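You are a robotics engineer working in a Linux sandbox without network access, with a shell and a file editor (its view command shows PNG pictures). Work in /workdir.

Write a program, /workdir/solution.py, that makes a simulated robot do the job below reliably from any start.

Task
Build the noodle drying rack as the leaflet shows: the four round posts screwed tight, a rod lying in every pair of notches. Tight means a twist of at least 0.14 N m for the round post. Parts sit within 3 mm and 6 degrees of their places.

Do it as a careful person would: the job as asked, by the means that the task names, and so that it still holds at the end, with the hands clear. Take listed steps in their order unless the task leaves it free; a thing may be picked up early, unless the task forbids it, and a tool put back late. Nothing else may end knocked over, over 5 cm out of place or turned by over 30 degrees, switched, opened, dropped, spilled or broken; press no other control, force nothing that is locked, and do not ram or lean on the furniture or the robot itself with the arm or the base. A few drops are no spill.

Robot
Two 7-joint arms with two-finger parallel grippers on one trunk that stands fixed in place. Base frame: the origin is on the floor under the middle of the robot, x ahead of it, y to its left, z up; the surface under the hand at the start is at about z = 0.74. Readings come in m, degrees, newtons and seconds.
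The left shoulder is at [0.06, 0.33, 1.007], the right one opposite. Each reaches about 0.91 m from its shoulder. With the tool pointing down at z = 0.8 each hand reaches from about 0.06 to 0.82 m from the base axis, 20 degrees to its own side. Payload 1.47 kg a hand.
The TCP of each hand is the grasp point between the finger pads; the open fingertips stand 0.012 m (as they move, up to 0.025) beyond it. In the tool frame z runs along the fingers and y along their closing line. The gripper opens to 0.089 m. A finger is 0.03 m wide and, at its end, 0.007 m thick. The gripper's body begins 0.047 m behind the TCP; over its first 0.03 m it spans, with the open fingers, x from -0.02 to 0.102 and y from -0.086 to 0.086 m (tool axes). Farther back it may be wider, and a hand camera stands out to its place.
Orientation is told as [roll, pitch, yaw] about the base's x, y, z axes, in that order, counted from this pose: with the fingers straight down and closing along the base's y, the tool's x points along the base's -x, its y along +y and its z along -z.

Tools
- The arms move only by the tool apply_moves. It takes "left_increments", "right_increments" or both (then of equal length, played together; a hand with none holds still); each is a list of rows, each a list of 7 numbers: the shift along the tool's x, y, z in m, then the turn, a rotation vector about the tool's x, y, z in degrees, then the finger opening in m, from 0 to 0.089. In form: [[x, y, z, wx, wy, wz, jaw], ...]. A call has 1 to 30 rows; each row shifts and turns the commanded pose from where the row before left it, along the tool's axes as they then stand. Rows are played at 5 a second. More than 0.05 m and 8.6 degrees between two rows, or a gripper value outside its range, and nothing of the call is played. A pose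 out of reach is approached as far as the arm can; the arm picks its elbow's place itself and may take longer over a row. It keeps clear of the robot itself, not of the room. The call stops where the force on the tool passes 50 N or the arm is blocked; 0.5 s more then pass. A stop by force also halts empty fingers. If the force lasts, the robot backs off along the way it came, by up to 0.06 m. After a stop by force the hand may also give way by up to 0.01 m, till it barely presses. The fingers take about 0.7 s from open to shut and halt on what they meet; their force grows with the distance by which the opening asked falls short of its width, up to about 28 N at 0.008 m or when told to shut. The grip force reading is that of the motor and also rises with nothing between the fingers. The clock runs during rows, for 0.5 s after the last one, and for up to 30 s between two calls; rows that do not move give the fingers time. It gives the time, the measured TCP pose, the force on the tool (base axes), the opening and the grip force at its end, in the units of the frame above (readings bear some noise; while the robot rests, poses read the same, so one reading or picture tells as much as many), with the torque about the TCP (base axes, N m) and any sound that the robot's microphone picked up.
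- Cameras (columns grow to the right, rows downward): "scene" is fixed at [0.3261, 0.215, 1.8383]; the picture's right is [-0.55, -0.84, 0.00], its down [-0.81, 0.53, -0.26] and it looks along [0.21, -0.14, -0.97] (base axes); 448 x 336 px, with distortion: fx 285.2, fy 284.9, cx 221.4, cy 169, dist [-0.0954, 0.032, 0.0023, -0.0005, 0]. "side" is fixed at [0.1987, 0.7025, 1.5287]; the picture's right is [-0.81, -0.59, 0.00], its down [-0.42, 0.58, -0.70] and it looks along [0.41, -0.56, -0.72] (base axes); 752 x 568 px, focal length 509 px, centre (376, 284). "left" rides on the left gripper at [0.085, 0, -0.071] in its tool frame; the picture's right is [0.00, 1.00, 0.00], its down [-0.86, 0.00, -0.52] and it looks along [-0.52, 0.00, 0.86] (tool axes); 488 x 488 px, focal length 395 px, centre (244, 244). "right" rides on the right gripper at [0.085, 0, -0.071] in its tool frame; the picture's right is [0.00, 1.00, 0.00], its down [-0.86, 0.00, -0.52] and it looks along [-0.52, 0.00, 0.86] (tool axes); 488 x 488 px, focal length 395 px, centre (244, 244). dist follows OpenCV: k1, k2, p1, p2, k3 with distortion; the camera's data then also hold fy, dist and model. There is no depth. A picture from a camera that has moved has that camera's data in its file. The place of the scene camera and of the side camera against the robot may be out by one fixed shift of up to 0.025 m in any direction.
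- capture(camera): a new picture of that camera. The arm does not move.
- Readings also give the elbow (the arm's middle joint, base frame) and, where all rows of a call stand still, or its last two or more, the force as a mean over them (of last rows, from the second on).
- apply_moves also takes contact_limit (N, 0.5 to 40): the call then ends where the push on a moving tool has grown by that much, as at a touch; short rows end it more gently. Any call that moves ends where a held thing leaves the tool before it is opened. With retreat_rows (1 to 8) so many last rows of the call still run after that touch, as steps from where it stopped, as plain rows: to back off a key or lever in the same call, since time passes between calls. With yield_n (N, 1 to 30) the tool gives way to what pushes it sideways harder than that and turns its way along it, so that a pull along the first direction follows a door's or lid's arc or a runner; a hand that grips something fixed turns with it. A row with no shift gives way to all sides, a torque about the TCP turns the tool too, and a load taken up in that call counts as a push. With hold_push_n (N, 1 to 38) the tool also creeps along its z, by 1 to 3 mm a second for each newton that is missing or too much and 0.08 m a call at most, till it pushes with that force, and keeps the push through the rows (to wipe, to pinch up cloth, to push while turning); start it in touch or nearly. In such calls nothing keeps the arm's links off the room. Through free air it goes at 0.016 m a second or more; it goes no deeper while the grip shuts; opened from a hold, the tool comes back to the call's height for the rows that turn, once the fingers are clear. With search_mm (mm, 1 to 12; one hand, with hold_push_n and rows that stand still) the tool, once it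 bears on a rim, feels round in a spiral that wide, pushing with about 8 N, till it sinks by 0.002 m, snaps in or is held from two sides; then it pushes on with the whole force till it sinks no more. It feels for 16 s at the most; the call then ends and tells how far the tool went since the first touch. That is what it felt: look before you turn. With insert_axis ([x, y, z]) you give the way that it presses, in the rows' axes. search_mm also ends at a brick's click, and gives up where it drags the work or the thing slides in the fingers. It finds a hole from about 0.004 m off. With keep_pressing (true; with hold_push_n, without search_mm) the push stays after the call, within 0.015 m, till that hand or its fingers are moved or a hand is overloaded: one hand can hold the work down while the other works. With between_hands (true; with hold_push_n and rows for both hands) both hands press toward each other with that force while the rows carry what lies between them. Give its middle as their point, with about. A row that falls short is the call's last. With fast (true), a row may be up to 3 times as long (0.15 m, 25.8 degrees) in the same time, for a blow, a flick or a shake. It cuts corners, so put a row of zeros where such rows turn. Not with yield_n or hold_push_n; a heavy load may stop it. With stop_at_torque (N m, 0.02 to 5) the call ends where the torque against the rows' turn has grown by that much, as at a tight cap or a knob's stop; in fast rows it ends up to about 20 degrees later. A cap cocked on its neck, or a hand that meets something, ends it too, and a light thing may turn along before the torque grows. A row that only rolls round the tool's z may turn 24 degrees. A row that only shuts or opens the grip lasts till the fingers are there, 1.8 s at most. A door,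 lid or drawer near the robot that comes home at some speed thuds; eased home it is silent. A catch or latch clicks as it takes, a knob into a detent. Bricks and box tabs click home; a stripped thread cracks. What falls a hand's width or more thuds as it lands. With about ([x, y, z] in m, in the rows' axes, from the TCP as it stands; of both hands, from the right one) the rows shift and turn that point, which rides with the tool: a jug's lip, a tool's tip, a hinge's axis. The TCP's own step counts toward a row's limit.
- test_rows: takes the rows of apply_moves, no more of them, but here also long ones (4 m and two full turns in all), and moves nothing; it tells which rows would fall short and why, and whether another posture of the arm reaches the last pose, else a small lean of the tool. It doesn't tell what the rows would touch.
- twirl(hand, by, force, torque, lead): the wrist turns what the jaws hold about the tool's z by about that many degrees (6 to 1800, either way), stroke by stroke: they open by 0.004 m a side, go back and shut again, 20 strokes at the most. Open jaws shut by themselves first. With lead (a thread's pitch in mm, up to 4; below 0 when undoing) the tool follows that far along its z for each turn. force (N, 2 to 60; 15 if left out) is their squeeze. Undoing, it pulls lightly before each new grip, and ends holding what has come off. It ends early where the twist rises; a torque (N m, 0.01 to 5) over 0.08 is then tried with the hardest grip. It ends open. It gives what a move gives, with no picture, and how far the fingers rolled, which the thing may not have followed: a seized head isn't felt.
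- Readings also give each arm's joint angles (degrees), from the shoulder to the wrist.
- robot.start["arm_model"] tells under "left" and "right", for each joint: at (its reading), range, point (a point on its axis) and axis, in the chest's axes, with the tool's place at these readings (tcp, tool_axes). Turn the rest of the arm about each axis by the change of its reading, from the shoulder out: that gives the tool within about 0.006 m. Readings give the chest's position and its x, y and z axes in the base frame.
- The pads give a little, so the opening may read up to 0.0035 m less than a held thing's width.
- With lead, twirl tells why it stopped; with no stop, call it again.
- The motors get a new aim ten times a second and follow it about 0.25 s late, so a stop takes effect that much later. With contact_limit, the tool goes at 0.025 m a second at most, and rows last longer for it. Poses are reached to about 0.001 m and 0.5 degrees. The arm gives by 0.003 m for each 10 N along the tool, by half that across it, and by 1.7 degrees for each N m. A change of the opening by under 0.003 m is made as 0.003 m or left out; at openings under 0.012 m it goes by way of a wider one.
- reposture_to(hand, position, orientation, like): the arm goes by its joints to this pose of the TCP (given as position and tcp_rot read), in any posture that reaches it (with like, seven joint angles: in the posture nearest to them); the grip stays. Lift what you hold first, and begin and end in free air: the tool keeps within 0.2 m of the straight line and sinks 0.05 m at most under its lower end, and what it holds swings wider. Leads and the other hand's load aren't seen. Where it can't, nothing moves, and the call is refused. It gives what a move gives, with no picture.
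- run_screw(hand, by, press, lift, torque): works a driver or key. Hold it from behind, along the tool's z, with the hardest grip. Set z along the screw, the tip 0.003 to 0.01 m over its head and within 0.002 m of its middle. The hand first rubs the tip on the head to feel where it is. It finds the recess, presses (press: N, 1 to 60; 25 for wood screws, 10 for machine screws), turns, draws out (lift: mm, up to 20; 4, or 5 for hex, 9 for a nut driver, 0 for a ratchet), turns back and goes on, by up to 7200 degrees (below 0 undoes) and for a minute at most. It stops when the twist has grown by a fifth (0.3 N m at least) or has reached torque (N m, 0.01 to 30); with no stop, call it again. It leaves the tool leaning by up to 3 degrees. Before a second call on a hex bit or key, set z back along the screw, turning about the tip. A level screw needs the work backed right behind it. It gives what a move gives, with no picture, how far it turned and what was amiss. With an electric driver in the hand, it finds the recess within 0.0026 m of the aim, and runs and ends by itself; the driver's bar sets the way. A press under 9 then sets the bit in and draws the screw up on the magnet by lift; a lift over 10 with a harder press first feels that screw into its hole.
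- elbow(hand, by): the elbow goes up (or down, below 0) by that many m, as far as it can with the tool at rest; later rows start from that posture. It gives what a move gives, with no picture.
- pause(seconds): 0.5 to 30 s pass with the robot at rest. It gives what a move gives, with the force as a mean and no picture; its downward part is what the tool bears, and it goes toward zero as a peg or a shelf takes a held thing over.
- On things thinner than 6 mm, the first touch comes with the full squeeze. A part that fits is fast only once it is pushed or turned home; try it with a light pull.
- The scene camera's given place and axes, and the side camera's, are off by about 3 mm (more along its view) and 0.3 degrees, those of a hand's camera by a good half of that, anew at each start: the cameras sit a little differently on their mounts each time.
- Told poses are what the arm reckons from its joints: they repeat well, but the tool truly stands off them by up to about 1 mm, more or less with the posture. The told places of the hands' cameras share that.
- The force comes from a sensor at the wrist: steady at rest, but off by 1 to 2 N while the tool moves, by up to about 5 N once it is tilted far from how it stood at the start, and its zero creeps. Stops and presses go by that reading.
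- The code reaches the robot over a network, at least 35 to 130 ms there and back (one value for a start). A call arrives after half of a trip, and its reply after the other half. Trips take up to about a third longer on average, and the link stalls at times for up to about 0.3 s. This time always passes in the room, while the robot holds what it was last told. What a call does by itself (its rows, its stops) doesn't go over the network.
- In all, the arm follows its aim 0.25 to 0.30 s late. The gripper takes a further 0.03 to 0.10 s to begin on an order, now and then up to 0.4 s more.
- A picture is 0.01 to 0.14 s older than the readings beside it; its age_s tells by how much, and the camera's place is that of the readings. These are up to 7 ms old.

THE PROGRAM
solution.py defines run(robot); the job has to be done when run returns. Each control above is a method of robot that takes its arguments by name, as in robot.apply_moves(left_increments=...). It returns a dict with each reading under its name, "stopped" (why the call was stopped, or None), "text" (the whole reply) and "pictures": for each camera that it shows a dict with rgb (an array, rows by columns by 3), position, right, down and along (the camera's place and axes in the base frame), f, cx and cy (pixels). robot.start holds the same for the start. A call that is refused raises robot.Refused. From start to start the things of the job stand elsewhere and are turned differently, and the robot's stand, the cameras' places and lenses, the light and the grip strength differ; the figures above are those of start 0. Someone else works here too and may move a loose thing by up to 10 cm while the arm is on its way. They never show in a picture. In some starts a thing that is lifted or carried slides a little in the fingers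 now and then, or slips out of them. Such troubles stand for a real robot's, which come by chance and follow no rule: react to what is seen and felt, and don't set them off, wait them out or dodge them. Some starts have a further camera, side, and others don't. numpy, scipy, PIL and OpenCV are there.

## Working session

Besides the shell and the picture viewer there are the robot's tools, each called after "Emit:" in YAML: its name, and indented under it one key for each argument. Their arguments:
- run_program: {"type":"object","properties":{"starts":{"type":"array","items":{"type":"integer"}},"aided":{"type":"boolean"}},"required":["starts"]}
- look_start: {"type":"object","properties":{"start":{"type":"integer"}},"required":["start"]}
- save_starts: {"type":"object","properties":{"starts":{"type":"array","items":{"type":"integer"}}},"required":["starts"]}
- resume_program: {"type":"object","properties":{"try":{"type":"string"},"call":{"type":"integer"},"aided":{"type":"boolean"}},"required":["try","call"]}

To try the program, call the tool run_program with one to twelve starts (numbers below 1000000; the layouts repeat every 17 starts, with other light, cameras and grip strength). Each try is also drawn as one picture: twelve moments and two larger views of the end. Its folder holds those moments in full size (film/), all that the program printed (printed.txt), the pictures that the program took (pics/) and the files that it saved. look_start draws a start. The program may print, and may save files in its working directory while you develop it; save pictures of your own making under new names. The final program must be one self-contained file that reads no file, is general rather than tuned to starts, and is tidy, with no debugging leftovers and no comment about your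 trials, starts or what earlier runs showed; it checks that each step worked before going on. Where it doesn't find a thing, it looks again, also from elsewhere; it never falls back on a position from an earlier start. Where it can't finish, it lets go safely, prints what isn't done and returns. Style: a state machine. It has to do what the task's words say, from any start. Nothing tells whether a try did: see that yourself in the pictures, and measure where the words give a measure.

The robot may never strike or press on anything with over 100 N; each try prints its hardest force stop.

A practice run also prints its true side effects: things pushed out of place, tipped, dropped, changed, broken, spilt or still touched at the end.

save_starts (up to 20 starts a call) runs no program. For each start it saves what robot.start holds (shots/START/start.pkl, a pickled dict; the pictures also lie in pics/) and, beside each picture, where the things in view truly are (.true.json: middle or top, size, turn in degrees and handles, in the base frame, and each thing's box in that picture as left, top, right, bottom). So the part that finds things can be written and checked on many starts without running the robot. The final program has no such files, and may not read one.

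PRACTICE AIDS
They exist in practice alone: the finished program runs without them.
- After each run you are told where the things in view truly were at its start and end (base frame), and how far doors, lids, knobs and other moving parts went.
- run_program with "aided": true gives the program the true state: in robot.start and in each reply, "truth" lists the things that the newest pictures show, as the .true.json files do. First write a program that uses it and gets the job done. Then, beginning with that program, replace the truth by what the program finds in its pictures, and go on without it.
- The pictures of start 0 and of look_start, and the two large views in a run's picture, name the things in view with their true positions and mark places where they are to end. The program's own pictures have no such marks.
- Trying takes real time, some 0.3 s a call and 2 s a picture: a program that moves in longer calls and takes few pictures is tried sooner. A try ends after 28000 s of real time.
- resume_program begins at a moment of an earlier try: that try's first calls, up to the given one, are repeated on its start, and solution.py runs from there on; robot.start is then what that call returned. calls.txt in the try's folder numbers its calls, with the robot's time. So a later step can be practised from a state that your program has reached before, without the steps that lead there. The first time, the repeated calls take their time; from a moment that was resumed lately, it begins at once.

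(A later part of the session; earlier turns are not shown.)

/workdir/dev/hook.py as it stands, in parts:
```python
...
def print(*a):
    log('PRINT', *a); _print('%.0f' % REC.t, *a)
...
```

Emit:
run_program:
  starts: [119,120,121,122,123,124,126,128,131,132,133,134]

```text
start 119: the program ran to its end; ended at 1698 s after 810 calls; force stops 0; side effects: none; picture: runs/025_start119/film.png
truly, at the start (base frame, m): noodle rack base middle [0.558, 0.048, 0.753], turned -99.0 degrees; square post middle [0.643, -0.19, 0.817], turned -90.0 degrees; square post middle [0.643, -0.25, 0.817], turned -90.0 degrees; square post middle [0.643, -0.31, 0.817], turned -90.0 degrees; square post middle [0.643, -0.37, 0.817], turned -90.0 degrees; notched rail middle [0.448, -0.19, 0.76], turned -90.0 degrees; notched rail middle [0.448, -0.25, 0.76], turned -90.0 degrees; notched rail middle [0.448, -0.31, 0.76], turned -90.0 degrees; notched rail middle [0.448, -0.37, 0.76], turned -90.0 degrees; drying rod middle [0.505, 0.472, 0.762], turned 0.0 degrees; drying rod middle [0.505, 0.44, 0.762], turned 0.0 degrees; drying rod middle [0.505, 0.408, 0.762], turned 0.0 degrees; drying rod middle [0.505, 0.376, 0.762], turned 0.0 degrees; drying rod middle [0.505, 0.344, 0.762], turned 0.0 degrees; drying rod middle [0.505, 0.312, 0.762], turned 0.0 degrees; drying rod middle [0.505, 0.28, 0.762], turned 0.0 degrees
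truly, at the end (base frame, m): noodle rack base middle [0.467, 0.053, 0.753], turned -97.0 degrees; square post middle [0.567, 0.166, 0.82], turned -10.0 degrees; square post middle [0.399, 0.188, 0.82], turned -10.0 degrees; square post middle [0.536, -0.082, 0.82], turned -100.0 degrees; square post middle [0.367, -0.061, 0.82], turned -11.0 degrees; notched rail middle [0.484, 0.177, 0.873], turned -97.0 degrees; notched rail middle [0.453, -0.073, 0.873], turned -97.0 degrees; notched rail middle [0.483, 0.176, 0.984], turned -97.0 degrees; notched rail middle [0.452, -0.072, 0.984], turned -97.0 degrees; drying rod middle [0.417, 0.057, 0.994], turned -97.0 degrees; drying rod middle [0.45, 0.053, 0.994], turned -97.0 degrees; drying rod middle [0.483, 0.049, 0.994], turned -97.0 degrees; drying rod middle [0.518, 0.044, 0.994], turned -97.0 degrees; drying rod middle [0.418, 0.06, 0.883], turned -97.0 degrees; drying rod middle [0.451, 0.053, 0.883], turned -97.0 degrees; drying rod middle [0.485, 0.052, 0.883], turned -97.0 degrees
245 stopped while trying to lower it into its place by feel: the fingers lost their hold
246 a square post slipped out of the fingers
1300 a rod is not where it was seen
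1698 the rack is built
sim 1698s real 1345s cpu 98s calls 810 surveys 3 halts 1 shifts 1 twists [0.25, 0.21, 0.22, 0.23]

start 120: the program ran to its end; ended at 1809 s after 964 calls; force stops 0; side effects: none; picture: runs/025_start120/film.png
truly, at the start (base frame, m): noodle rack base middle [0.656, -0.035, 0.753], turned 164.0 degrees; square post middle [0.793, -0.29, 0.817], turned -90.0 degrees; square post middle [0.793, -0.35, 0.817], turned -90.0 degrees; square post middle [0.793, -0.41, 0.817], turned -90.0 degrees; square post middle [0.793, -0.47, 0.817], turned -90.0 degrees; notched rail middle [0.598, -0.29, 0.76], turned -90.0 degrees; notched rail middle [0.584, -0.374, 0.76], turned 79.0 degrees; notched rail middle [0.563, -0.541, 0.751], turned 85.0 degrees; notched rail middle [0.598, -0.47, 0.76], turned -90.0 degrees; drying rod middle [0.663, 0.375, 0.762], turned 0.0 degrees; drying rod middle [0.663, 0.343, 0.762], turned 0.0 degrees; drying rod middle [0.663, 0.311, 0.762], turned 0.0 degrees; drying rod middle [0.663, 0.279, 0.762], turned 0.0 degrees; drying rod middle [0.663, 0.247, 0.762], turned 0.0 degrees; drying rod middle [0.663, 0.215, 0.762], turned 0.0 degrees; drying rod middle [0.663, 0.183, 0.762], turned 0.0 degrees
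truly, at the end (base frame, m): noodle rack base middle [0.627, -0.03, 0.753], turned 164.0 degrees; square post middle [0.771, 0.016, 0.821], turned -109.0 degrees; square post middle [0.723, -0.147, 0.821], turned -109.0 degrees; square post middle [0.531, 0.087, 0.82], turned -20.0 degrees; square post middle [0.483, -0.076, 0.82], turned -20.0 degrees; notched rail middle [0.506, 0.005, 0.873], turned -16.0 degrees; notched rail middle [0.746, -0.065, 0.984], turned 163.0 degrees; notched rail middle [0.747, -0.065, 0.873], turned 164.0 degrees; notched rail middle [0.507, 0.006, 0.984], turned -16.0 degrees; drying rod middle [0.642, 0.019, 0.994], turned -17.0 degrees; drying rod middle [0.631, -0.014, 0.994], turned -17.0 degrees; drying rod middle [0.623, -0.046, 0.994], turned -17.0 degrees; drying rod middle [0.612, -0.079, 0.994], turned -17.0 degrees; drying rod middle [0.641, 0.019, 0.883], turned -16.0 degrees; drying rod middle [0.632, -0.014, 0.883], turned -16.0 degrees; drying rod middle [0.622, -0.046, 0.883], turned -16.0 degrees
448 stopped while trying to bring it over its place and look at both: stopped in row 8 (left hand): the held thing left the tool; the commanded pose is now the measured one
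449 a rod slipped out of the fingers
650 stopped while trying to bring it over its place and look at both: stopped in row 4 (right hand): the held thing left the tool; the commanded pose is now the measured one
651 a round post slipped out of the fingers
1809 the rack is built
sim 1809s real 1570s cpu 128s calls 964 surveys 3 halts 2 shifts 1 twists [0.19, 0.21, 0.23, 0.22]

start 121: the program ran to its end; ended at 1827 s after 928 calls; force stops 0; side effects: none; picture: runs/025_start121/film.png
truly, at the start (base frame, m): noodle rack base middle [0.672, -0.064, 0.753], turned -165.0 degrees; square post middle [0.793, -0.29, 0.817], turned -90.0 degrees; square post middle [0.793, -0.35, 0.817], turned -90.0 degrees; square post middle [0.793, -0.41, 0.817], turned -90.0 degrees; square post middle [0.793, -0.47, 0.817], turned -90.0 degrees; notched rail middle [0.601, -0.271, 0.76], turned 83.0 degrees; notched rail middle [0.598, -0.35, 0.76], turned -90.0 degrees; notched rail middle [0.598, -0.41, 0.76], turned -90.0 degrees; notched rail middle [0.583, -0.497, 0.76], turned 69.0 degrees; drying rod middle [0.672, 0.372, 0.762], turned 1.0 degrees; drying rod middle [0.673, 0.34, 0.762], turned 1.0 degrees; drying rod middle [0.673, 0.308, 0.762], turned 1.0 degrees; drying rod middle [0.673, 0.276, 0.762], turned 1.0 degrees; drying rod middle [0.674, 0.244, 0.762], turned 1.0 degrees; drying rod middle [0.674, 0.212, 0.762], turned 1.0 degrees; drying rod middle [0.674, 0.18, 0.762], turned 1.0 degrees
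truly, at the end (base frame, m): noodle rack base middle [0.614, -0.033, 0.753], turned 170.0 degrees; square post middle [0.752, 0.03, 0.82], turned -103.0 degrees; square post middle [0.723, -0.138, 0.82], turned -103.0 degrees; square post middle [0.505, 0.072, 0.82], turned -13.0 degrees; square post middle [0.477, -0.096, 0.82], turned -103.0 degrees; notched rail middle [0.738, -0.053, 0.873], turned 171.0 degrees; notched rail middle [0.492, -0.011, 0.873], turned -9.0 degrees; notched rail middle [0.492, -0.011, 0.984], turned -9.0 degrees; notched rail middle [0.738, -0.055, 0.984], turned 171.0 degrees; drying rod middle [0.623, 0.017, 0.994], turned -10.0 degrees; drying rod middle [0.616, -0.016, 0.994], turned -10.0 degrees; drying rod middle [0.611, -0.05, 0.994], turned -10.0 degrees; drying rod middle [0.605, -0.082, 0.994], turned -10.0 degrees; drying rod middle [0.623, 0.018, 0.883], turned -10.0 degrees; drying rod middle [0.617, -0.015, 0.883], turned -10.0 degrees; drying rod middle [0.612, -0.048, 0.883], turned -10.0 degrees
1498 stopped while trying to bring it over its place and look at both: stopped in row 6 (right hand): the held thing left the tool; the commanded pose is now the measured one
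1499 a rail slipped out of the fingers
1827 the rack is built
sim 1827s real 1495s cpu 121s calls 928 surveys 2 halts 1 shifts 2 twists [0.21, 0.19, 0.2, 0.24]

start 122: the program ran to its end; ended at 2165 s after 1044 calls; force stops 0; side effects: none; picture: runs/025_start122/film.png
truly, at the start (base frame, m): noodle rack base middle [0.578, -0.02, 0.753], turned -91.0 degrees; square post middle [0.693, -0.24, 0.817], turned -90.0 degrees; square post middle [0.693, -0.3, 0.817], turned -90.0 degrees; square post middle [0.693, -0.36, 0.817], turned -90.0 degrees; square post middle [0.693, -0.42, 0.817], turned -90.0 degrees; notched rail middle [0.514, -0.211, 0.76], turned -93.0 degrees; notched rail middle [0.479, -0.307, 0.76], turned 85.0 degrees; notched rail middle [0.498, -0.36, 0.76], turned -90.0 degrees; notched rail middle [0.498, -0.42, 0.76], turned -90.0 degrees; drying rod middle [0.558, 0.423, 0.762], turned -1.0 degrees; drying rod middle [0.557, 0.391, 0.762], turned -1.0 degrees; drying rod middle [0.557, 0.359, 0.762], turned -1.0 degrees; drying rod middle [0.556, 0.327, 0.762], turned -1.0 degrees; drying rod middle [0.556, 0.295, 0.762], turned -1.0 degrees; drying rod middle [0.555, 0.263, 0.762], turned -1.0 degrees; drying rod middle [0.555, 0.231, 0.762], turned -1.0 degrees
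truly, at the end (base frame, m): noodle rack base middle [0.578, -0.02, 0.753], turned -91.0 degrees; square post middle [0.665, 0.104, 0.821], turned -94.0 degrees; square post middle [0.661, -0.147, 0.82], turned -94.0 degrees; square post middle [0.495, 0.106, 0.821], turned -4.0 degrees; square post middle [0.491, -0.144, 0.82], turned -92.0 degrees; notched rail middle [0.577, -0.146, 0.873], turned -92.0 degrees; notched rail middle [0.581, 0.104, 0.873], turned 89.0 degrees; notched rail middle [0.498, -0.36, 0.76], turned -90.0 degrees; notched rail middle [0.498, -0.42, 0.76], turned -90.0 degrees; drying rod middle [0.558, 0.423, 0.762], turned -1.0 degrees; drying rod middle [0.557, 0.391, 0.762], turned -1.0 degrees; drying rod middle [0.557, 0.359, 0.762], turned -1.0 degrees; drying rod middle [0.556, 0.327, 0.762], turned -1.0 degrees; drying rod middle [0.528, -0.015, 0.883], turned -91.0 degrees; drying rod middle [0.562, -0.015, 0.883], turned -91.0 degrees; drying rod middle [0.596, -0.018, 0.883], turned -91.0 degrees
718 stopped while trying to bring it over its place and look at both: stopped in row 18 (right hand): the held thing left the tool; the commanded pose is now the measured one
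719 a round post slipped out of the fingers
814 stopped while trying to lay it on a bare spot instead: stopped in row 4 (right hand): the held thing left the tool; the commanded pose is now the measured one
815 a round post slipped out of the fingers
935 stopped while trying to bring it over its place and look at both: stopped in row 20 (right hand): the held thing left the tool; the commanded pose is now the measured one
936 a round post slipped out of the fingers
1010 a round post is not where it was seen
1086 a round post is not where it was seen
1180 a round post is not where it was seen
1232 not found: {'round post': 1}
1310 not found: {'round post': 1}
1385 not found: {'round post': 1}
1588 a round post is not where it was seen
1636 not found: {'round post': 1}
1842 step 5, round post at [-0.125, 0.085, 0.111] on the base: no way to get a part there
1891 not found: {'round post': 1}
1891 step 5, round post at [-0.125, 0.085, 0.111] on the base: no way to get a part there
1968 not found: {'round post': 1}
1968 step 5, round post at [-0.125, 0.085, 0.111] on the base: no way to get a part there
2048 not found: {'round post': 1}
2048 step 5, round post at [-0.125, 0.085, 0.111] on the base: no way to get a part there
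2130 not found: {'round post': 1}
2165 not done: step 4, rod at [0.0, 0.017, 0.117] on the base is out of its place
not done: step 4, rod at [0.0, 0.051, 0.117] on the base is out of its place
not done: step 5, round post at [-0.125, 0.085, 0.111] on the base is missing
not done: step 6, rail at [-0.125, 0.0, 0.206] on the base is missing
not done: step 6, rail at [0.125, 0.0, 0.206] on the base is missing
not done: step 7, rod at [0.0, -0.051, 0.228] on the base is missing
not done: step 7, rod at [0.0, -0.017, 0.228] on the base is missing
not done: step 7, rod at [0.0, 0.017, 0.228] on the base is missing
not done: step 7, rod at [0.0, 0.051, 0.228] on the base is missing
sim 2165s real 2194s cpu 695s calls 1044 surveys 14 halts 3 shifts 0 twists [0.21, 0.22, 0.2]

start 123: the program ran to its end; ended at 1670 s after 827 calls; force stops 0; side effects: none; picture: runs/025_start123/film.png
truly, at the start (base frame, m): noodle rack base middle [0.517, 0.093, 0.753], turned 11.0 degrees; square post middle [0.643, -0.14, 0.817], turned -90.0 degrees; square post middle [0.643, -0.2, 0.817], turned -90.0 degrees; square post middle [0.643, -0.26, 0.817], turned -90.0 degrees; square post middle [0.643, -0.32, 0.817], turned -90.0 degrees; notched rail middle [0.448, -0.14, 0.76], turned -90.0 degrees; notched rail middle [0.448, -0.2, 0.76], turned -90.0 degrees; notched rail middle [0.448, -0.26, 0.76], turned -90.0 degrees; notched rail middle [0.42, -0.337, 0.76], turned -78.0 degrees; drying rod middle [0.516, 0.524, 0.762], turned -2.0 degrees; drying rod middle [0.515, 0.492, 0.762], turned -2.0 degrees; drying rod middle [0.514, 0.46, 0.762], turned -2.0 degrees; drying rod middle [0.513, 0.428, 0.762], turned -2.0 degrees; drying rod middle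 [0.511, 0.396, 0.762], turned -2.0 degrees; drying rod middle [0.51, 0.364, 0.762], turned -2.0 degrees; drying rod middle [0.509, 0.332, 0.762], turned -2.0 degrees
truly, at the end (base frame, m): noodle rack base middle [0.447, 0.073, 0.753], turned -1.0 degrees; square post middle [0.573, 0.157, 0.82], turned -94.0 degrees; square post middle [0.57, -0.013, 0.82], turned -94.0 degrees; square post middle [0.323, 0.16, 0.82], turned -4.0 degrees; square post middle [0.32, -0.01, 0.82], turned -4.0 degrees; notched rail middle [0.572, 0.073, 0.873], turned -1.0 degrees; notched rail middle [0.322, 0.075, 0.873], turned 0.0 degrees; notched rail middle [0.573, 0.072, 0.984], turned -1.0 degrees; notched rail middle [0.322, 0.075, 0.984], turned 0.0 degrees; drying rod middle [0.448, 0.125, 0.994], turned -1.0 degrees; drying rod middle [0.448, 0.09, 0.994], turned -1.0 degrees; drying rod middle [0.448, 0.057, 0.994], turned -1.0 degrees; drying rod middle [0.447, 0.023, 0.994], turned 0.0 degrees; drying rod middle [0.447, 0.125, 0.883], turned -1.0 degrees; drying rod middle [0.448, 0.091, 0.883], turned -1.0 degrees; drying rod middle [0.445, 0.057, 0.883], turned -1.0 degrees
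862 stopped while trying to bring it over its place and look at both: stopped in row 17 (right hand): the held thing left the tool; the commanded pose is now the measured one
863 a round post slipped out of the fingers
1670 the rack is built
sim 1670s real 1377s cpu 105s calls 827 surveys 2 halts 1 shifts 1 twists [0.22, 0.23, 0.23, 0.21]

start 124: the program ran to its end; ended at 1659 s after 836 calls; force stops 0; side effects: none; picture: runs/025_start124/film.png
truly, at the start (base frame, m): noodle rack base middle [0.547, -0.049, 0.753], turned -95.0 degrees; square post middle [0.693, -0.29, 0.817], turned -90.0 degrees; square post middle [0.693, -0.35, 0.817], turned -90.0 degrees; square post middle [0.693, -0.41, 0.817], turned -90.0 degrees; square post middle [0.693, -0.47, 0.817], turned -90.0 degrees; notched rail middle [0.528, -0.252, 0.76], turned -89.0 degrees; notched rail middle [0.475, -0.351, 0.76], turned 103.0 degrees; notched rail middle [0.498, -0.41, 0.76], turned -90.0 degrees; notched rail middle [0.569, -0.544, 0.751], turned 92.0 degrees; drying rod middle [0.592, 0.411, 0.749], turned -1.0 degrees; drying rod middle [0.555, 0.34, 0.762], turned 0.0 degrees; drying rod middle [0.555, 0.308, 0.762], turned 0.0 degrees; drying rod middle [0.555, 0.276, 0.762], turned 0.0 degrees; drying rod middle [0.555, 0.244, 0.762], turned 0.0 degrees; drying rod middle [0.555, 0.212, 0.762], turned 0.0 degrees; drying rod middle [0.555, 0.18, 0.762], turned 0.0 degrees
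truly, at the end (base frame, m): noodle rack base middle [0.547, -0.049, 0.753], turned -95.0 degrees; square post middle [0.643, 0.068, 0.82], turned -98.0 degrees; square post middle [0.473, 0.082, 0.82], turned -8.0 degrees; square post middle [0.621, -0.181, 0.82], turned -98.0 degrees; square post middle [0.452, -0.167, 0.82], turned -98.0 degrees; notched rail middle [0.538, -0.175, 0.873], turned -95.0 degrees; notched rail middle [0.558, 0.074, 0.984], turned 85.0 degrees; notched rail middle [0.537, -0.175, 0.984], turned -95.0 degrees; notched rail middle [0.559, 0.074, 0.873], turned 85.0 degrees; drying rod middle [0.599, -0.055, 0.883], turned -95.0 degrees; drying rod middle [0.497, -0.045, 0.994], turned -95.0 degrees; drying rod middle [0.531, -0.047, 0.994], turned -95.0 degrees; drying rod middle [0.565, -0.052, 0.994], turned -95.0 degrees; drying rod middle [0.599, -0.054, 0.994], turned -95.0 degrees; drying rod middle [0.497, -0.047, 0.883], turned -95.0 degrees; drying rod middle [0.565, -0.051, 0.883], turned -95.0 degrees
1659 the rack is built
sim 1659s real 1477s cpu 111s calls 836 surveys 1 halts 0 shifts 0 twists [0.21, 0.23, 0.21, 0.19]

start 126: the program ran to its end; ended at 1786 s after 868 calls; force stops 0; side effects: none; picture: runs/025_start126/film.png
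truly, at the start (base frame, m): noodle rack base middle [0.659, 0.108, 0.753], turned -91.0 degrees; square post middle [0.743, -0.14, 0.817], turned -90.0 degrees; square post middle [0.743, -0.2, 0.817], turned -90.0 degrees; square post middle [0.743, -0.26, 0.817], turned -90.0 degrees; square post middle [0.743, -0.32, 0.817], turned -90.0 degrees; notched rail middle [0.548, -0.14, 0.76], turned -90.0 degrees; notched rail middle [0.548, -0.2, 0.76], turned -90.0 degrees; notched rail middle [0.505, -0.26, 0.76], turned -91.0 degrees; notched rail middle [0.525, -0.345, 0.76], turned -89.0 degrees; drying rod middle [0.605, 0.522, 0.762], turned 0.0 degrees; drying rod middle [0.605, 0.49, 0.762], turned 0.0 degrees; drying rod middle [0.605, 0.458, 0.762], turned 0.0 degrees; drying rod middle [0.605, 0.426, 0.762], turned 0.0 degrees; drying rod middle [0.605, 0.394, 0.762], turned 0.0 degrees; drying rod middle [0.605, 0.362, 0.762], turned 0.0 degrees; drying rod middle [0.605, 0.33, 0.762], turned 0.0 degrees
truly, at the end (base frame, m): noodle rack base middle [0.552, 0.097, 0.753], turned -85.0 degrees; square post middle [0.625, 0.23, 0.82], turned -87.0 degrees; square post middle [0.648, -0.019, 0.821], turned -87.0 degrees; square post middle [0.456, 0.214, 0.82], turned 3.0 degrees; square post middle [0.48, -0.035, 0.821], turned -86.0 degrees; notched rail middle [0.541, 0.221, 0.873], turned -85.0 degrees; notched rail middle [0.564, -0.027, 0.874], turned -85.0 degrees; notched rail middle [0.542, 0.222, 0.984], turned -85.0 degrees; notched rail middle [0.564, -0.027, 0.984], turned -85.0 degrees; drying rod middle [0.503, 0.094, 0.994], turned -85.0 degrees; drying rod middle [0.537, 0.096, 0.994], turned -85.0 degrees; drying rod middle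 [0.57, 0.1, 0.994], turned -85.0 degrees; drying rod middle [0.603, 0.103, 0.994], turned -85.0 degrees; drying rod middle [0.502, 0.093, 0.883], turned -85.0 degrees; drying rod middle [0.535, 0.097, 0.883], turned -85.0 degrees; drying rod middle [0.603, 0.103, 0.883], turned -85.0 degrees
669 stopped while trying to bring it over its place and look at both: stopped in row 8 (left hand): the held thing left the tool; the commanded pose is now the measured one
670 a round post slipped out of the fingers
1786 the rack is built
sim 1786s real 1458s cpu 105s calls 868 surveys 2 halts 1 shifts 1 twists [0.24, 0.2, 0.22, 0.18]

start 128: the program ran to its end; ended at 1837 s after 885 calls; force stops 0; side effects: none; picture: runs/025_start128/film.png
truly, at the start (base frame, m): noodle rack base middle [0.658, -0.021, 0.753], turned -1.0 degrees; square post middle [0.793, -0.24, 0.817], turned -90.0 degrees; square post middle [0.793, -0.3, 0.817], turned -90.0 degrees; square post middle [0.793, -0.36, 0.817], turned -90.0 degrees; square post middle [0.793, -0.42, 0.817], turned -90.0 degrees; notched rail middle [0.598, -0.24, 0.76], turned -90.0 degrees; notched rail middle [0.598, -0.3, 0.76], turned -90.0 degrees; notched rail middle [0.575, -0.346, 0.76], turned -88.0 degrees; notched rail middle [0.565, -0.466, 0.76], turned -71.0 degrees; drying rod middle [0.655, 0.422, 0.762], turned 0.0 degrees; drying rod middle [0.655, 0.39, 0.762], turned 0.0 degrees; drying rod middle [0.655, 0.358, 0.762], turned 0.0 degrees; drying rod middle [0.655, 0.326, 0.762], turned 0.0 degrees; drying rod middle [0.655, 0.294, 0.762], turned 0.0 degrees; drying rod middle [0.655, 0.262, 0.762], turned 0.0 degrees; drying rod middle [0.655, 0.23, 0.762], turned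 0.0 degrees
truly, at the end (base frame, m): noodle rack base middle [0.623, -0.019, 0.753], turned -10.0 degrees; square post middle [0.761, 0.042, 0.82], turned -103.0 degrees; square post middle [0.731, -0.125, 0.82], turned -103.0 degrees; square post middle [0.515, 0.086, 0.82], turned -13.0 degrees; square post middle [0.485, -0.081, 0.82], turned -104.0 degrees; notched rail middle [0.5, 0.004, 0.873], turned -10.0 degrees; notched rail middle [0.746, -0.04, 0.984], turned -10.0 degrees; notched rail middle [0.5, 0.003, 0.984], turned -10.0 degrees; notched rail middle [0.746, -0.04, 0.873], turned 171.0 degrees; drying rod middle [0.632, 0.032, 0.994], turned -10.0 degrees; drying rod middle [0.626, -0.002, 0.994], turned -10.0 degrees; drying rod middle [0.621, -0.035, 0.994], turned -10.0 degrees; drying rod middle [0.614, -0.068, 0.994], turned -10.0 degrees; drying rod middle [0.633, 0.032, 0.883], turned -10.0 degrees; drying rod middle [0.626, -0.002, 0.883], turned -10.0 degrees; drying rod middle [0.62, -0.035, 0.883], turned -10.0 degrees
198 step 2, square post at [0.125, 0.085, 0.0] on the base: it does not go in
1082 stopped while trying to bring it over its place and look at both: stopped in row 6 (right hand): the held thing left the tool; the commanded pose is now the measured one
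1084 a round post slipped out of the fingers
1837 the rack is built
sim 1837s real 1508s cpu 92s calls 885 surveys 2 halts 1 shifts 1 twists [0.14, 0.19, 0.2, 0.21, 0.23]

start 131: the program ran to its end; ended at 1633 s after 795 calls; force stops 0; side effects: none; picture: runs/025_start131/film.png
truly, at the start (base frame, m): noodle rack base middle [0.63, -0.016, 0.753], turned -96.0 degrees; square post middle [0.743, -0.24, 0.817], turned -90.0 degrees; square post middle [0.743, -0.3, 0.817], turned -90.0 degrees; square post middle [0.743, -0.36, 0.817], turned -90.0 degrees; square post middle [0.743, -0.42, 0.817], turned -90.0 degrees; notched rail middle [0.548, -0.24, 0.76], turned -90.0 degrees; notched rail middle [0.548, -0.3, 0.76], turned -90.0 degrees; notched rail middle [0.548, -0.36, 0.76], turned -90.0 degrees; notched rail middle [0.548, -0.42, 0.76], turned -90.0 degrees; drying rod middle [0.621, 0.425, 0.762], turned -1.0 degrees; drying rod middle [0.621, 0.393, 0.762], turned -1.0 degrees; drying rod middle [0.621, 0.361, 0.762], turned -1.0 degrees; drying rod middle [0.62, 0.329, 0.762], turned -1.0 degrees; drying rod middle [0.62, 0.297, 0.762], turned -1.0 degrees; drying rod middle [0.619, 0.265, 0.762], turned -1.0 degrees; drying rod middle [0.619, 0.233, 0.762], turned -1.0 degrees
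truly, at the end (base frame, m): noodle rack base middle [0.526, -0.009, 0.753], turned -83.0 degrees; square post middle [0.594, 0.126, 0.82], turned -86.0 degrees; square post middle [0.625, -0.122, 0.82], turned -85.0 degrees; square post middle [0.426, 0.105, 0.82], turned -86.0 degrees; square post middle [0.457, -0.143, 0.821], turned -85.0 degrees; notched rail middle [0.509, 0.115, 0.873], turned -83.0 degrees; notched rail middle [0.542, -0.133, 0.873], turned -82.0 degrees; notched rail middle [0.51, 0.115, 0.984], turned -83.0 degrees; notched rail middle [0.542, -0.133, 0.984], turned -83.0 degrees; drying rod middle [0.476, -0.015, 0.994], turned -83.0 degrees; drying rod middle [0.508, -0.011, 0.994], turned -83.0 degrees; drying rod middle [0.543, -0.006, 0.994], turned -83.0 degrees; drying rod middle [0.577, -0.001, 0.994], turned -83.0 degrees; drying rod middle [0.476, -0.015, 0.883], turned -83.0 degrees; drying rod middle [0.508, -0.01, 0.883], turned -83.0 degrees; drying rod middle [0.543, -0.006, 0.883], turned -83.0 degrees
354 stopped while trying to bring it over its place and look at both: stopped in row 16 (right hand): the held thing left the tool; the commanded pose is now the measured one
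355 a rail slipped out of the fingers
1633 the rack is built
sim 1633s real 1352s cpu 88s calls 795 surveys 2 halts 1 shifts 1 twists [0.21, 0.23, 0.25, 0.24]

start 132: the program ran to its end; ended at 1569 s after 734 calls; force stops 0; side effects: none; picture: runs/025_start132/film.png
truly, at the start (base frame, m): noodle rack base middle [0.519, 0.071, 0.753], turned -91.0 degrees; square post middle [0.643, -0.14, 0.817], turned -90.0 degrees; square post middle [0.643, -0.2, 0.817], turned -90.0 degrees; square post middle [0.643, -0.26, 0.817], turned -90.0 degrees; square post middle [0.643, -0.32, 0.817], turned -90.0 degrees; notched rail middle [0.448, -0.14, 0.76], turned -90.0 degrees; notched rail middle [0.448, -0.2, 0.76], turned -90.0 degrees; notched rail middle [0.448, -0.26, 0.76], turned -90.0 degrees; notched rail middle [0.448, -0.32, 0.76], turned -90.0 degrees; drying rod middle [0.497, 0.527, 0.762], turned -1.0 degrees; drying rod middle [0.497, 0.495, 0.762], turned -1.0 degrees; drying rod middle [0.497, 0.463, 0.762], turned -1.0 degrees; drying rod middle [0.497, 0.431, 0.762], turned -1.0 degrees; drying rod middle [0.496, 0.399, 0.762], turned -1.0 degrees; drying rod middle [0.496, 0.367, 0.762], turned -1.0 degrees; drying rod middle [0.496, 0.335, 0.762], turned -1.0 degrees
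truly, at the end (base frame, m): noodle rack base middle [0.519, 0.071, 0.753], turned -91.0 degrees; square post middle [0.605, 0.195, 0.82], turned -94.0 degrees; square post middle [0.436, 0.197, 0.82], turned -4.0 degrees; square post middle [0.602, -0.055, 0.82], turned -94.0 degrees; square post middle [0.432, -0.053, 0.82], turned -94.0 degrees; notched rail middle [0.522, 0.196, 0.873], turned -91.0 degrees; notched rail middle [0.518, -0.055, 0.873], turned -91.0 degrees; notched rail middle [0.521, 0.196, 0.984], turned -91.0 degrees; notched rail middle [0.517, -0.054, 0.984], turned -91.0 degrees; drying rod middle [0.467, 0.071, 0.994], turned -91.0 degrees; drying rod middle [0.501, 0.071, 0.994], turned -91.0 degrees; drying rod middle [0.535, 0.07, 0.994], turned -91.0 degrees; drying rod middle [0.569, 0.07, 0.994], turned -91.0 degrees; drying rod middle [0.469, 0.072, 0.883], turned -91.0 degrees; drying rod middle [0.503, 0.072, 0.883], turned -91.0 degrees; drying rod middle [0.537, 0.072, 0.883], turned -91.0 degrees
1569 the rack is built
sim 1569s real 1240s cpu 72s calls 734 surveys 1 halts 0 shifts 0 twists [0.2, 0.23, 0.25, 0.19]

start 133: the program ran to its end; ended at 1995 s after 1005 calls; force stops 0; side effects: none; picture: runs/025_start133/film.png
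truly, at the start (base frame, m): noodle rack base middle [0.699, 0.039, 0.753], turned -81.0 degrees; square post middle [0.793, -0.19, 0.817], turned -90.0 degrees; square post middle [0.793, -0.25, 0.817], turned -90.0 degrees; square post middle [0.793, -0.31, 0.817], turned -90.0 degrees; square post middle [0.793, -0.37, 0.817], turned -90.0 degrees; notched rail middle [0.598, -0.19, 0.76], turned -90.0 degrees; notched rail middle [0.598, -0.25, 0.76], turned -90.0 degrees; notched rail middle [0.598, -0.31, 0.76], turned -90.0 degrees; notched rail middle [0.558, -0.365, 0.76], turned 90.0 degrees; drying rod middle [0.637, 0.476, 0.762], turned 3.0 degrees; drying rod middle [0.638, 0.444, 0.762], turned 3.0 degrees; drying rod middle [0.64, 0.412, 0.762], turned 3.0 degrees; drying rod middle [0.641, 0.381, 0.762], turned 3.0 degrees; drying rod middle [0.643, 0.349, 0.762], turned 3.0 degrees; drying rod middle [0.644, 0.317, 0.762], turned 3.0 degrees; drying rod middle [0.646, 0.285, 0.762], turned 3.0 degrees
truly, at the end (base frame, m): noodle rack base middle [0.567, 0.027, 0.753], turned -85.0 degrees; square post middle [0.64, 0.159, 0.82], turned -88.0 degrees; square post middle [0.472, 0.144, 0.82], turned -88.0 degrees; square post middle [0.662, -0.09, 0.821], turned -88.0 degrees; square post middle [0.494, -0.105, 0.821], turned -87.0 degrees; notched rail middle [0.556, 0.152, 0.984], turned -85.0 degrees; notched rail middle [0.578, -0.098, 0.984], turned -85.0 degrees; notched rail middle [0.557, 0.152, 0.873], turned -84.0 degrees; notched rail middle [0.579, -0.098, 0.873], turned 96.0 degrees; drying rod middle [0.516, 0.022, 0.994], turned -85.0 degrees; drying rod middle [0.549, 0.025, 0.994], turned -85.0 degrees; drying rod middle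 [0.584, 0.029, 0.994], turned -85.0 degrees; drying rod middle [0.617, 0.031, 0.994], turned -85.0 degrees; drying rod middle [0.517, 0.023, 0.883], turned -85.0 degrees; drying rod middle [0.55, 0.025, 0.883], turned -85.0 degrees; drying rod middle [0.585, 0.028, 0.883], turned -85.0 degrees
348 stopped while trying to take the part: the fingers met something on the way down
1995 the rack is built
sim 1995s real 1648s cpu 129s calls 1005 surveys 3 halts 1 shifts 2 twists [0.03, 0.13, 0.21, 0.22, 0.22, 0.22]

start 134: the program ran to its end; ended at 1586 s after 737 calls; force stops 0; side effects: none; picture: runs/025_start134/film.png
truly, at the start (base frame, m): noodle rack base middle [0.635, -0.01, 0.753], turned -90.0 degrees; square post middle [0.743, -0.24, 0.817], turned -90.0 degrees; square post middle [0.743, -0.3, 0.817], turned -90.0 degrees; square post middle [0.743, -0.36, 0.817], turned -90.0 degrees; square post middle [0.743, -0.42, 0.817], turned -90.0 degrees; notched rail middle [0.52, -0.242, 0.76], turned -78.0 degrees; notched rail middle [0.548, -0.3, 0.76], turned -90.0 degrees; notched rail middle [0.548, -0.36, 0.76], turned -90.0 degrees; notched rail middle [0.505, -0.405, 0.76], turned -95.0 degrees; drying rod middle [0.605, 0.422, 0.762], turned 0.0 degrees; drying rod middle [0.605, 0.39, 0.762], turned 0.0 degrees; drying rod middle [0.605, 0.358, 0.762], turned 0.0 degrees; drying rod middle [0.605, 0.326, 0.762], turned 0.0 degrees; drying rod middle [0.605, 0.294, 0.762], turned 0.0 degrees; drying rod middle [0.605, 0.262, 0.762], turned 0.0 degrees; drying rod middle [0.605, 0.23, 0.762], turned 0.0 degrees
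truly, at the end (base frame, m): noodle rack base middle [0.536, -0.015, 0.753], turned -91.0 degrees; square post middle [0.624, 0.108, 0.82], turned -94.0 degrees; square post middle [0.454, 0.111, 0.82], turned -4.0 degrees; square post middle [0.619, -0.142, 0.82], turned -94.0 degrees; square post middle [0.449, -0.139, 0.82], turned -94.0 degrees; notched rail middle [0.539, 0.11, 0.873], turned -91.0 degrees; notched rail middle [0.535, -0.141, 0.873], turned -91.0 degrees; notched rail middle [0.539, 0.109, 0.984], turned -91.0 degrees; notched rail middle [0.534, -0.141, 0.984], turned -91.0 degrees; drying rod middle [0.485, -0.016, 0.994], turned -91.0 degrees; drying rod middle [0.52, -0.017, 0.994], turned -91.0 degrees; drying rod middle [0.553, -0.017, 0.994], turned -91.0 degrees; drying rod middle [0.588, -0.018, 0.994], turned -91.0 degrees; drying rod middle [0.486, -0.014, 0.883], turned -91.0 degrees; drying rod middle [0.52, -0.014, 0.883], turned -91.0 degrees; drying rod middle [0.554, -0.015, 0.883], turned -91.0 degrees
1586 the rack is built
sim 1586s real 1493s cpu 163s calls 737 surveys 1 halts 0 shifts 1 twists [0.18, 0.2, 0.2, 0.21]
```

```bash
cd /workdir; ls runs/025_start119 runs/025_start119/film; grep -rl "truly" runs/025_start119 2>/dev/null; cat dev/tr.py; grep -n "ADJUST right\|ADJUST left" runs/025_*/log.txt | awk '{print $1,$5,$6,$7,$8}' | cut -d: -f1 | uniq -c; grep -n "fit rod" runs/025_start119/log.txt | tail -12 | cut -c1-150
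```

```text
runs/025_start119:
calls.pkl
calls.txt
film
film.png
log.txt
pics
printed.txt
solution.py

runs/025_start119/film:
00_0s.png
01_42s.png
02_89s.png
03_201s.png
04_286s.png
05_417s.png
06_579s.png
07_806s.png
08_1053s.png
09_1294s.png
10_1513s.png
11_1698s.png
"""tr.py run from to : truth of rack parts in the base's frame (mm), whenever it changes"""
import sys,pickle,numpy as np
first,calls=pickle.load(open(f'/workdir/runs/{sys.argv[1]}/calls.pkl','rb')); last=None; base=None; seen={}
for i,(n,k,r) in enumerate(calls,1):
    if isinstance(r,str) or not r.get('truth') or n!='capture': continue
    T=r['truth']
    for t in T:
        if 'base' in t['name']: base=t
    if not int(sys.argv[2])<=i<=int(sys.argv[3]): continue
    a=np.radians(base['yaw']); R=np.array([[np.cos(a),np.sin(a)],[-np.sin(a),np.cos(a)]])
    out=sorted((t['name'].split()[-1],round(t['centre'][2]*1000),*np.round(R@(np.array(t['centre'][:2])-base['centre'][:2])*1000,1).tolist()[::-1]) for t in T if t['centre'][2]>0.86)
    s=' '.join(f'{n}{z}({x},{y})' for n,z,y,x in out)
    if s!=last and len(out)>=3: print(i,k['camera'][0],np.round(base['centre'][:2],4),base['yaw'],s); last=s
      1 runs/025_start119/log.txt
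      4 runs/025_start120/log.txt
      4 runs/025_start121/log.txt
      3 runs/025_start123/log.txt
      6 runs/025_start124/log.txt
      2 runs/025_start126/log.txt
      3 runs/025_start128/log.txt
      2 runs/025_start131/log.txt
      2 runs/025_start132/log.txt
      4 runs/025_start133/log.txt
1411: 808  1689.4       fit rod 1 views 4 score 0.71 717 at [0.4165 0.0581 0.994 ] d [ 0.2 -1.7 -0.7] [-0.  0. -0.]
1412: 808  1689.4       fit rod 1 views 4 score 0.71 717 at [0.4167 0.0563 0.9933] d [-0. -0. -0.] [0. 0. 0.]
1413: 808  1689.4       fit rod 1 views 4 score 0.71 737 at [0.4502 0.0537 0.994 ] d [-0.5 -1.5 -0.8] [-0.   0.  -0.1]
1414: 808  1689.4       fit rod 1 views 4 score 0.71 737 at [0.4497 0.0522 0.9932] d [-0. -0. -0.] [0. 0. 0.]
1415: 808  1689.4       fit rod 1 views 4 score 0.66 756 at [0.484  0.0494 0.994 ] d [-1.  -1.6 -0.9] [ 0. -0. -0.]
1416: 808  1689.4       fit rod 1 views 4 score 0.66 759 at [0.4829 0.0479 0.9931] d [-0. -0. -0.] [0. 0. 0.]
1417: 808  1689.4       fit rod 1 views 4 score 0.66 758 at [0.4829 0.0478 0.9931] d [-0. -0. -0.] [ 0. -0.  0.]
1418: 808  1689.4       fit rod 1 views 4 score 0.66 758 at [0.4829 0.0478 0.9931] d [-0. -0. -0.] [ 0. -0.  0.]
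1419: 808  1689.4       fit rod 1 views 4 score 0.63 672 at [0.5177 0.0451 0.994 ] d [-0.  -1.5 -1. ] [-0.3  0.   0. ]
1420: 808  1689.4       fit rod 1 views 4 score 0.63 672 at [0.5177 0.0436 0.993 ] d [ 0. -0. -0.] [0. 0. 0.]
1421: 808  1689.4       fit rod 1 views 4 score 0.63 672 at [0.5177 0.0436 0.9929] d [ 0.  0. -0.] [-0.  0.  0.]
1422: 808  1689.4       fit rod 1 views 4 score 0.63 672 at [0.5177 0.0436 0.9929] d [ 0.  0. -0.] [-0.  0.  0.]
```

```bash
cd /workdir && cat > dev/chk.py <<'E'
"""chk.py < compact truth: name | base x y yaw | posts x y ... | rails x y z ... | rods x y z ...  (mm)"""
import sys,numpy as np
for line in sys.stdin:
    if not line.strip(): continue
    n,b,p,r,d=line.split('|'); f=lambda s,k:np.array(s.split(),float).reshape(-1,k)
    b=f(b,3)[0]; p=f(p,2); r=f(r,3); d=f(d,3)
    best=None
    for yaw in b[2]+np.linspace(-.5,.5,21):
        a=np.radians(yaw); R=np.array([[np.cos(a),np.sin(a)],[-np.sin(a),np.cos(a)]])
        q=(p-b[:2])@R.T; e=q-np.sign(q)*(125,85); c=np.clip(e.mean(0)*0.7,-.5,.5); s=((e-c)**2).sum()
        if best is None or s<best[0]: best=(s,R,c,e-c)
    _,R,c,e=best
    q=(r[:,:2]-b[:2])@R.T-c; er=q-np.sign(q)*(125,0)
    q=(d[:,:2]-b[:2])@R.T-c; N=np.array([-51,-17,17,51]); ed=q-np.c_[0*q[:,0],N[np.abs(q[:,1:]-N).argmin(1)]]
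    L=lambda e:np.linalg.norm(e,axis=1)
    print(n,'posts %.1f rails %.1f'%(L(e).max(),L(er).max()),'frames x %.1f'%er[:,0].mean(),'rods',' '.join('%s(%.1f,%.1f)%s'%('U' if z>900 else 'L',x,y,'!' if np.hypot(x,y)>2.5 else '') for (x,y),z in zip(ed,d[:,2])))
E
python3 dev/chk.py <<'E'
119|467 53 -97|567 166 399 188 536 -82 367 -61|484 177 873 453 -73 873 483 176 984 452 -72 984|417 57 994 450 53 994 483 49 994 518 44 994 418 60 883 451 53 883 485 52 883
120|627 -30 164|771 16 723 -147 531 87 483 -76|506 5 873 746 -65 984 747 -65 873 507 6 984|642 19 994 631 -14 994 623 -46 994 612 -79 994 641 19 883 632 -14 883 622 -46 883
121|614 -33 170|752 30 723 -138 505 72 477 -96|738 -53 873 492 -11 873 492 -11 984 738 -55 984|623 17 994 616 -16 994 611 -50 994 605 -82 994 623 18 883 617 -15 883 612 -48 883
123|447 73 -1|573 157 570 -13 323 160 320 -10|572 73 873 322 75 873 573 72 984 322 75 984|448 125 994 448 90 994 448 57 994 447 23 994 447 125 883 448 91 883 445 57 883
124|547 -49 -95|643 68 473 82 621 -181 452 -167|538 -175 873 558 74 984 537 -175 984 559 74 873|599 -55 883 497 -45 994 531 -47 994 565 -52 994 599 -54 994 497 -47 883 565 -51 883
126|552 97 -85|625 230 648 -19 456 214 480 -35|541 221 873 564 -27 874 542 222 984 564 -27 984|503 94 994 537 96 994 570 100 994 603 103 994 502 93 883 535 97 883 603 103 883
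128|623 -19 -10|761 42 731 -125 515 86 485 -81|500 4 873 746 -40 984 500 3 984 746 -40 873|632 32 994 626 -2 994 621 -35 994 614 -68 994 633 32 883 626 -2 883 620 -35 883
131|526 -9 -83|594 126 625 -122 426 105 457 -143|509 115 873 542 -133 873 510 115 984 542 -133 984|476 -15 994 508 -11 994 543 -6 994 577 -1 994 476 -15 883 508 -10 883 543 -6 883
132|519 71 -91|605 195 436 197 602 -55 432 -53|522 196 873 518 -55 873 521 196 984 517 -54 984|467 71 994 501 71 994 535 70 994 569 70 994 469 72 883 503 72 883 537 72 883
133|567 27 -85|640 159 472 144 662 -90 494 -105|556 152 984 578 -98 984 557 152 873 579 -98 873|516 22 994 549 25 994 584 29 994 617 31 994 517 23 883 550 25 883 585 28 883
134|536 -15 -91|624 108 454 111 619 -142 449 -139|539 110 873 535 -141 873 539 109 984 534 -141 984|485 -16 994 520 -17 994 553 -17 994 588 -18 994 486 -14 883 520 -14 883 554 -15 883
E
```

```text
119 posts 0.6 rails 2.4 frames x 0.7 rods U(2.2,0.7) U(2.0,-0.1) U(1.8,-0.8) U(2.3,0.5) L(-0.9,1.3) L(1.9,0.9) L(-1.4,0.8)
120 posts 0.2 rails 1.2 frames x 0.6 rods U(-0.5,-0.2) U(0.7,0.5) U(-0.7,-0.5) U(0.5,0.2) L(0.4,0.0) L(-0.3,0.2) L(0.3,-0.2)
121 posts 0.4 rails 1.5 frames x -0.7 rods U(-0.3,0.2) U(1.1,-0.1) U(0.3,0.3) U(0.8,-1.2) L(-0.2,-0.8) L(0.2,-1.2) L(-0.4,-1.8)
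123 posts 0.6 rails 1.4 frames x 0.6 rods U(0.6,0.7) U(1.1,-0.3) U(1.6,0.7) U(1.1,0.7) L(-0.4,0.6) L(1.1,0.7) L(-1.4,0.6)
124 posts 0.6 rails 1.8 frames x 1.1 rods L(1.2,1.1) U(-0.1,0.6) U(-1.0,0.7) U(1.1,1.0) U(0.3,1.0) L(1.9,0.8) L(0.1,0.9)
126 posts 0.7 rails 1.6 frames x 0.2 rods U(-1.3,1.7) U(-0.1,1.8) U(-1.0,1.0) U(-0.8,0.1) L(-0.4,0.6) L(-1.3,-0.1) L(-0.8,0.1)
128 posts 0.4 rails 1.4 frames x -0.2 rods U(-0.2,1.1) U(-0.1,0.6) U(0.8,1.2) U(-0.3,1.5) L(0.8,1.3) L(-0.1,0.6) L(-0.2,1.1)
131 posts 0.6 rails 1.2 frames x 0.4 rods U(0.1,0.9) U(0.1,-0.8) U(-0.5,0.5) U(-1.2,0.9) L(0.1,0.9) L(-0.9,-0.7) L(-0.5,0.5)
132 posts 0.5 rails 1.5 frames x 0.2 rods U(0.7,-0.8) U(0.2,-0.8) U(0.8,-0.8) U(0.3,-0.8) L(-0.3,1.2) L(-0.8,1.2) L(-1.2,1.2)
133 posts 0.7 rails 1.1 frames x 0.0 rods U(0.5,-0.2) U(0.4,-1.1) U(-0.5,0.1) U(0.4,-0.8) L(-0.4,0.8) L(0.5,-0.1) L(0.6,1.0)
134 posts 0.3 rails 1.2 frames x 0.4 rods U(1.6,-0.3) U(2.0,0.7) U(1.3,-0.3) U(1.7,0.7) L(-0.4,0.6) L(-1.0,0.6) L(-0.7,0.6)
```

View /workdir/runs/025_start122/film.png

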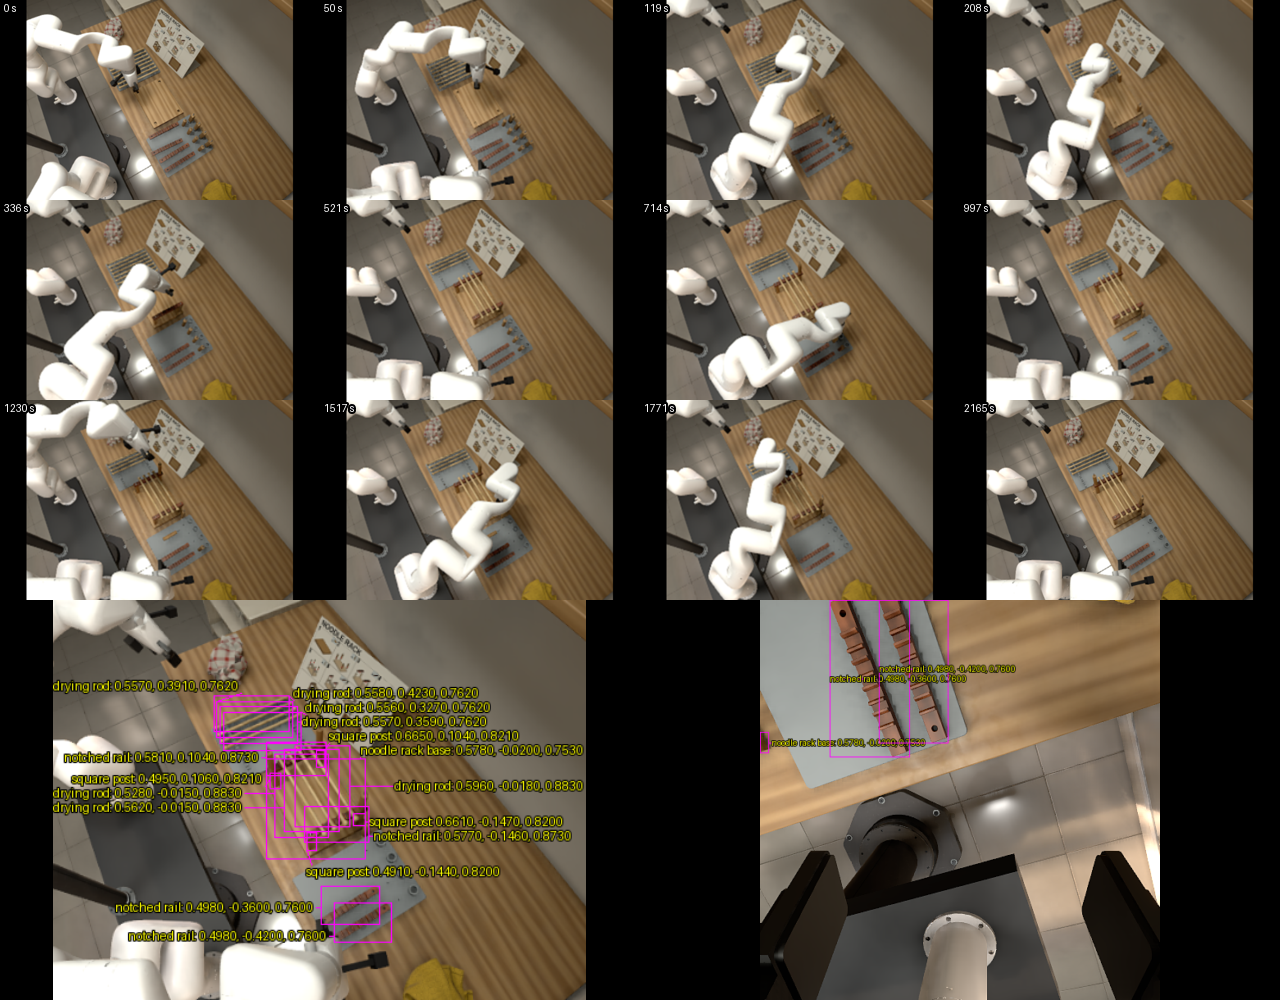

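```bash
cd /workdir && grep -n "PRINT\|  plan \|SHOVE\|NUDGE" runs/025_start122/log.txt | sed -n '11,70p' | sed -e 's/ on the base//' -e 's/   */ /g' | cut -c1-175
```

```text
495: 259 522.9 plan right [ 0.6397 -0.2396 0.8122] cost 5.9 lean [15.487 15.6291] [18.9113 11.0563] grip [-0.0295 0. 0.0873] CARRY
602: 346 703.0 plan right [ 0.6397 -0.2996 0.8122] cost 3.5 lean [ 0.0143 -0.2249] [-0.3717 -0.1194] grip [0.0005 0. 0.093 ] CARRY
614: 353 718.1 PRINT stopped while trying to bring it over its place and look at both: stopped in row 18 (right hand): the held thing left the tool; the commanded pose is now 
617: 354 719.1 PRINT a round post slipped out of the fingers
705: 396 795.6 plan right [ 0.6651 -0.2133 0.7597] cost 4.3 lean [ 5.5178 13.9483] [-13.4852 0.0003] grip [0.0515 0. 0.0062] PUT_DOWN
720: 406 813.8 PRINT stopped while trying to lay it on a bare spot instead: stopped in row 4 (right hand): the held thing left the tool; the commanded pose is now the measured
723: 407 814.8 PRINT a round post slipped out of the fingers
807: 448 892.9 plan right [ 0.5576 -0.2104 0.7582] cost 2.8 lean [-5.4934 5.8157] [-8.7835 -0.0179] grip [0.0158 0. 0.015 ] PUT_DOWN
835: 466 920.5 plan right [ 0.6397 -0.3596 0.8122] cost 3.6 lean [-0.001 -0.2256] [-0.3795 -0.0932] grip [0.0005 0. 0.093 ] CARRY
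847: 473 935.4 PRINT stopped while trying to bring it over its place and look at both: stopped in row 20 (right hand): the held thing left the tool; the commanded pose is now 
850: 474 936.3 PRINT a round post slipped out of the fingers
929: 514 998.4 plan right [ 0.667 -0.1867 0.8038] cost 2.6 lean [-2.6386 7.5594] [7.4869 2.8189] grip [-0.011 0. 0.0922] CARRY
938: 519 1009.7 PRINT a round post is not where it was seen
1022: 558 1074.9 plan right [ 0.6672 -0.1867 0.8045] cost 2.9 lean [-3.9119 6.9823] [8.1233 2.1749] grip [-0.0116 0. 0.0922] CARRY
1031: 563 1086.5 PRINT a round post is not where it was seen
1114: 602 1168.5 plan right [ 0.6673 -0.1865 0.8043] cost 2.7 lean [-3.246 7.3173] [7.7175 1.3596] grip [-0.0108 0. 0.0923] CARRY
1123: 607 1179.9 PRINT a round post is not where it was seen
1205: 643 1231.7 PRINT not found: {'round post': 1}
1290: 680 1310.5 PRINT not found: {'round post': 1}
1368: 715 1385.2 PRINT not found: {'round post': 1}
1374: 718 1422.3 plan right [ 0.6398 -0.4194 0.8125] cost 4.0 lean [-0.0414 -0.2747] [-0.4506 -0.1685] grip [ 0.0007 -0. 0.093 ] CARRY
1458: 782 1577.4 plan right [ 0.5138 -0.2568 0.7592] cost 14.0 lean [46. 0.0174] [-30.3328 31.2072] grip [0.0544 0. 0.0836] CARRY
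1467: 787 1588.3 PRINT a round post is not where it was seen
1543: 824 1635.8 PRINT not found: {'round post': 1}
1549: 827 1672.9 plan right [ 0.5301 -0.3164 0.7588] cost 14.6 lean [-36.6668 -9.9772] [37.2326 36.0182] grip [-0.0621 0. 0.0736] CARRY
1635: 893 1841.8 PRINT step 5, round post at [-0.125, 0.085, 0.111]: no way to get a part there
1713: 930 1890.8 PRINT not found: {'round post': 1}
1716: 930 1890.8 PRINT step 5, round post at [-0.125, 0.085, 0.111]: no way to get a part there
1796: 967 1968.4 PRINT not found: {'round post': 1}
1799: 967 1968.4 PRINT step 5, round post at [-0.125, 0.085, 0.111]: no way to get a part there
1875:1004 2047.5 PRINT not found: {'round post': 1}
1878:1004 2047.5 PRINT step 5, round post at [-0.125, 0.085, 0.111]: no way to get a part there
1962:1042 2129.7 PRINT not found: {'round post': 1}
1968:1044 2165.3 PRINT not done: step 4, rod at [0.0, 0.017, 0.117] is out of its place
```

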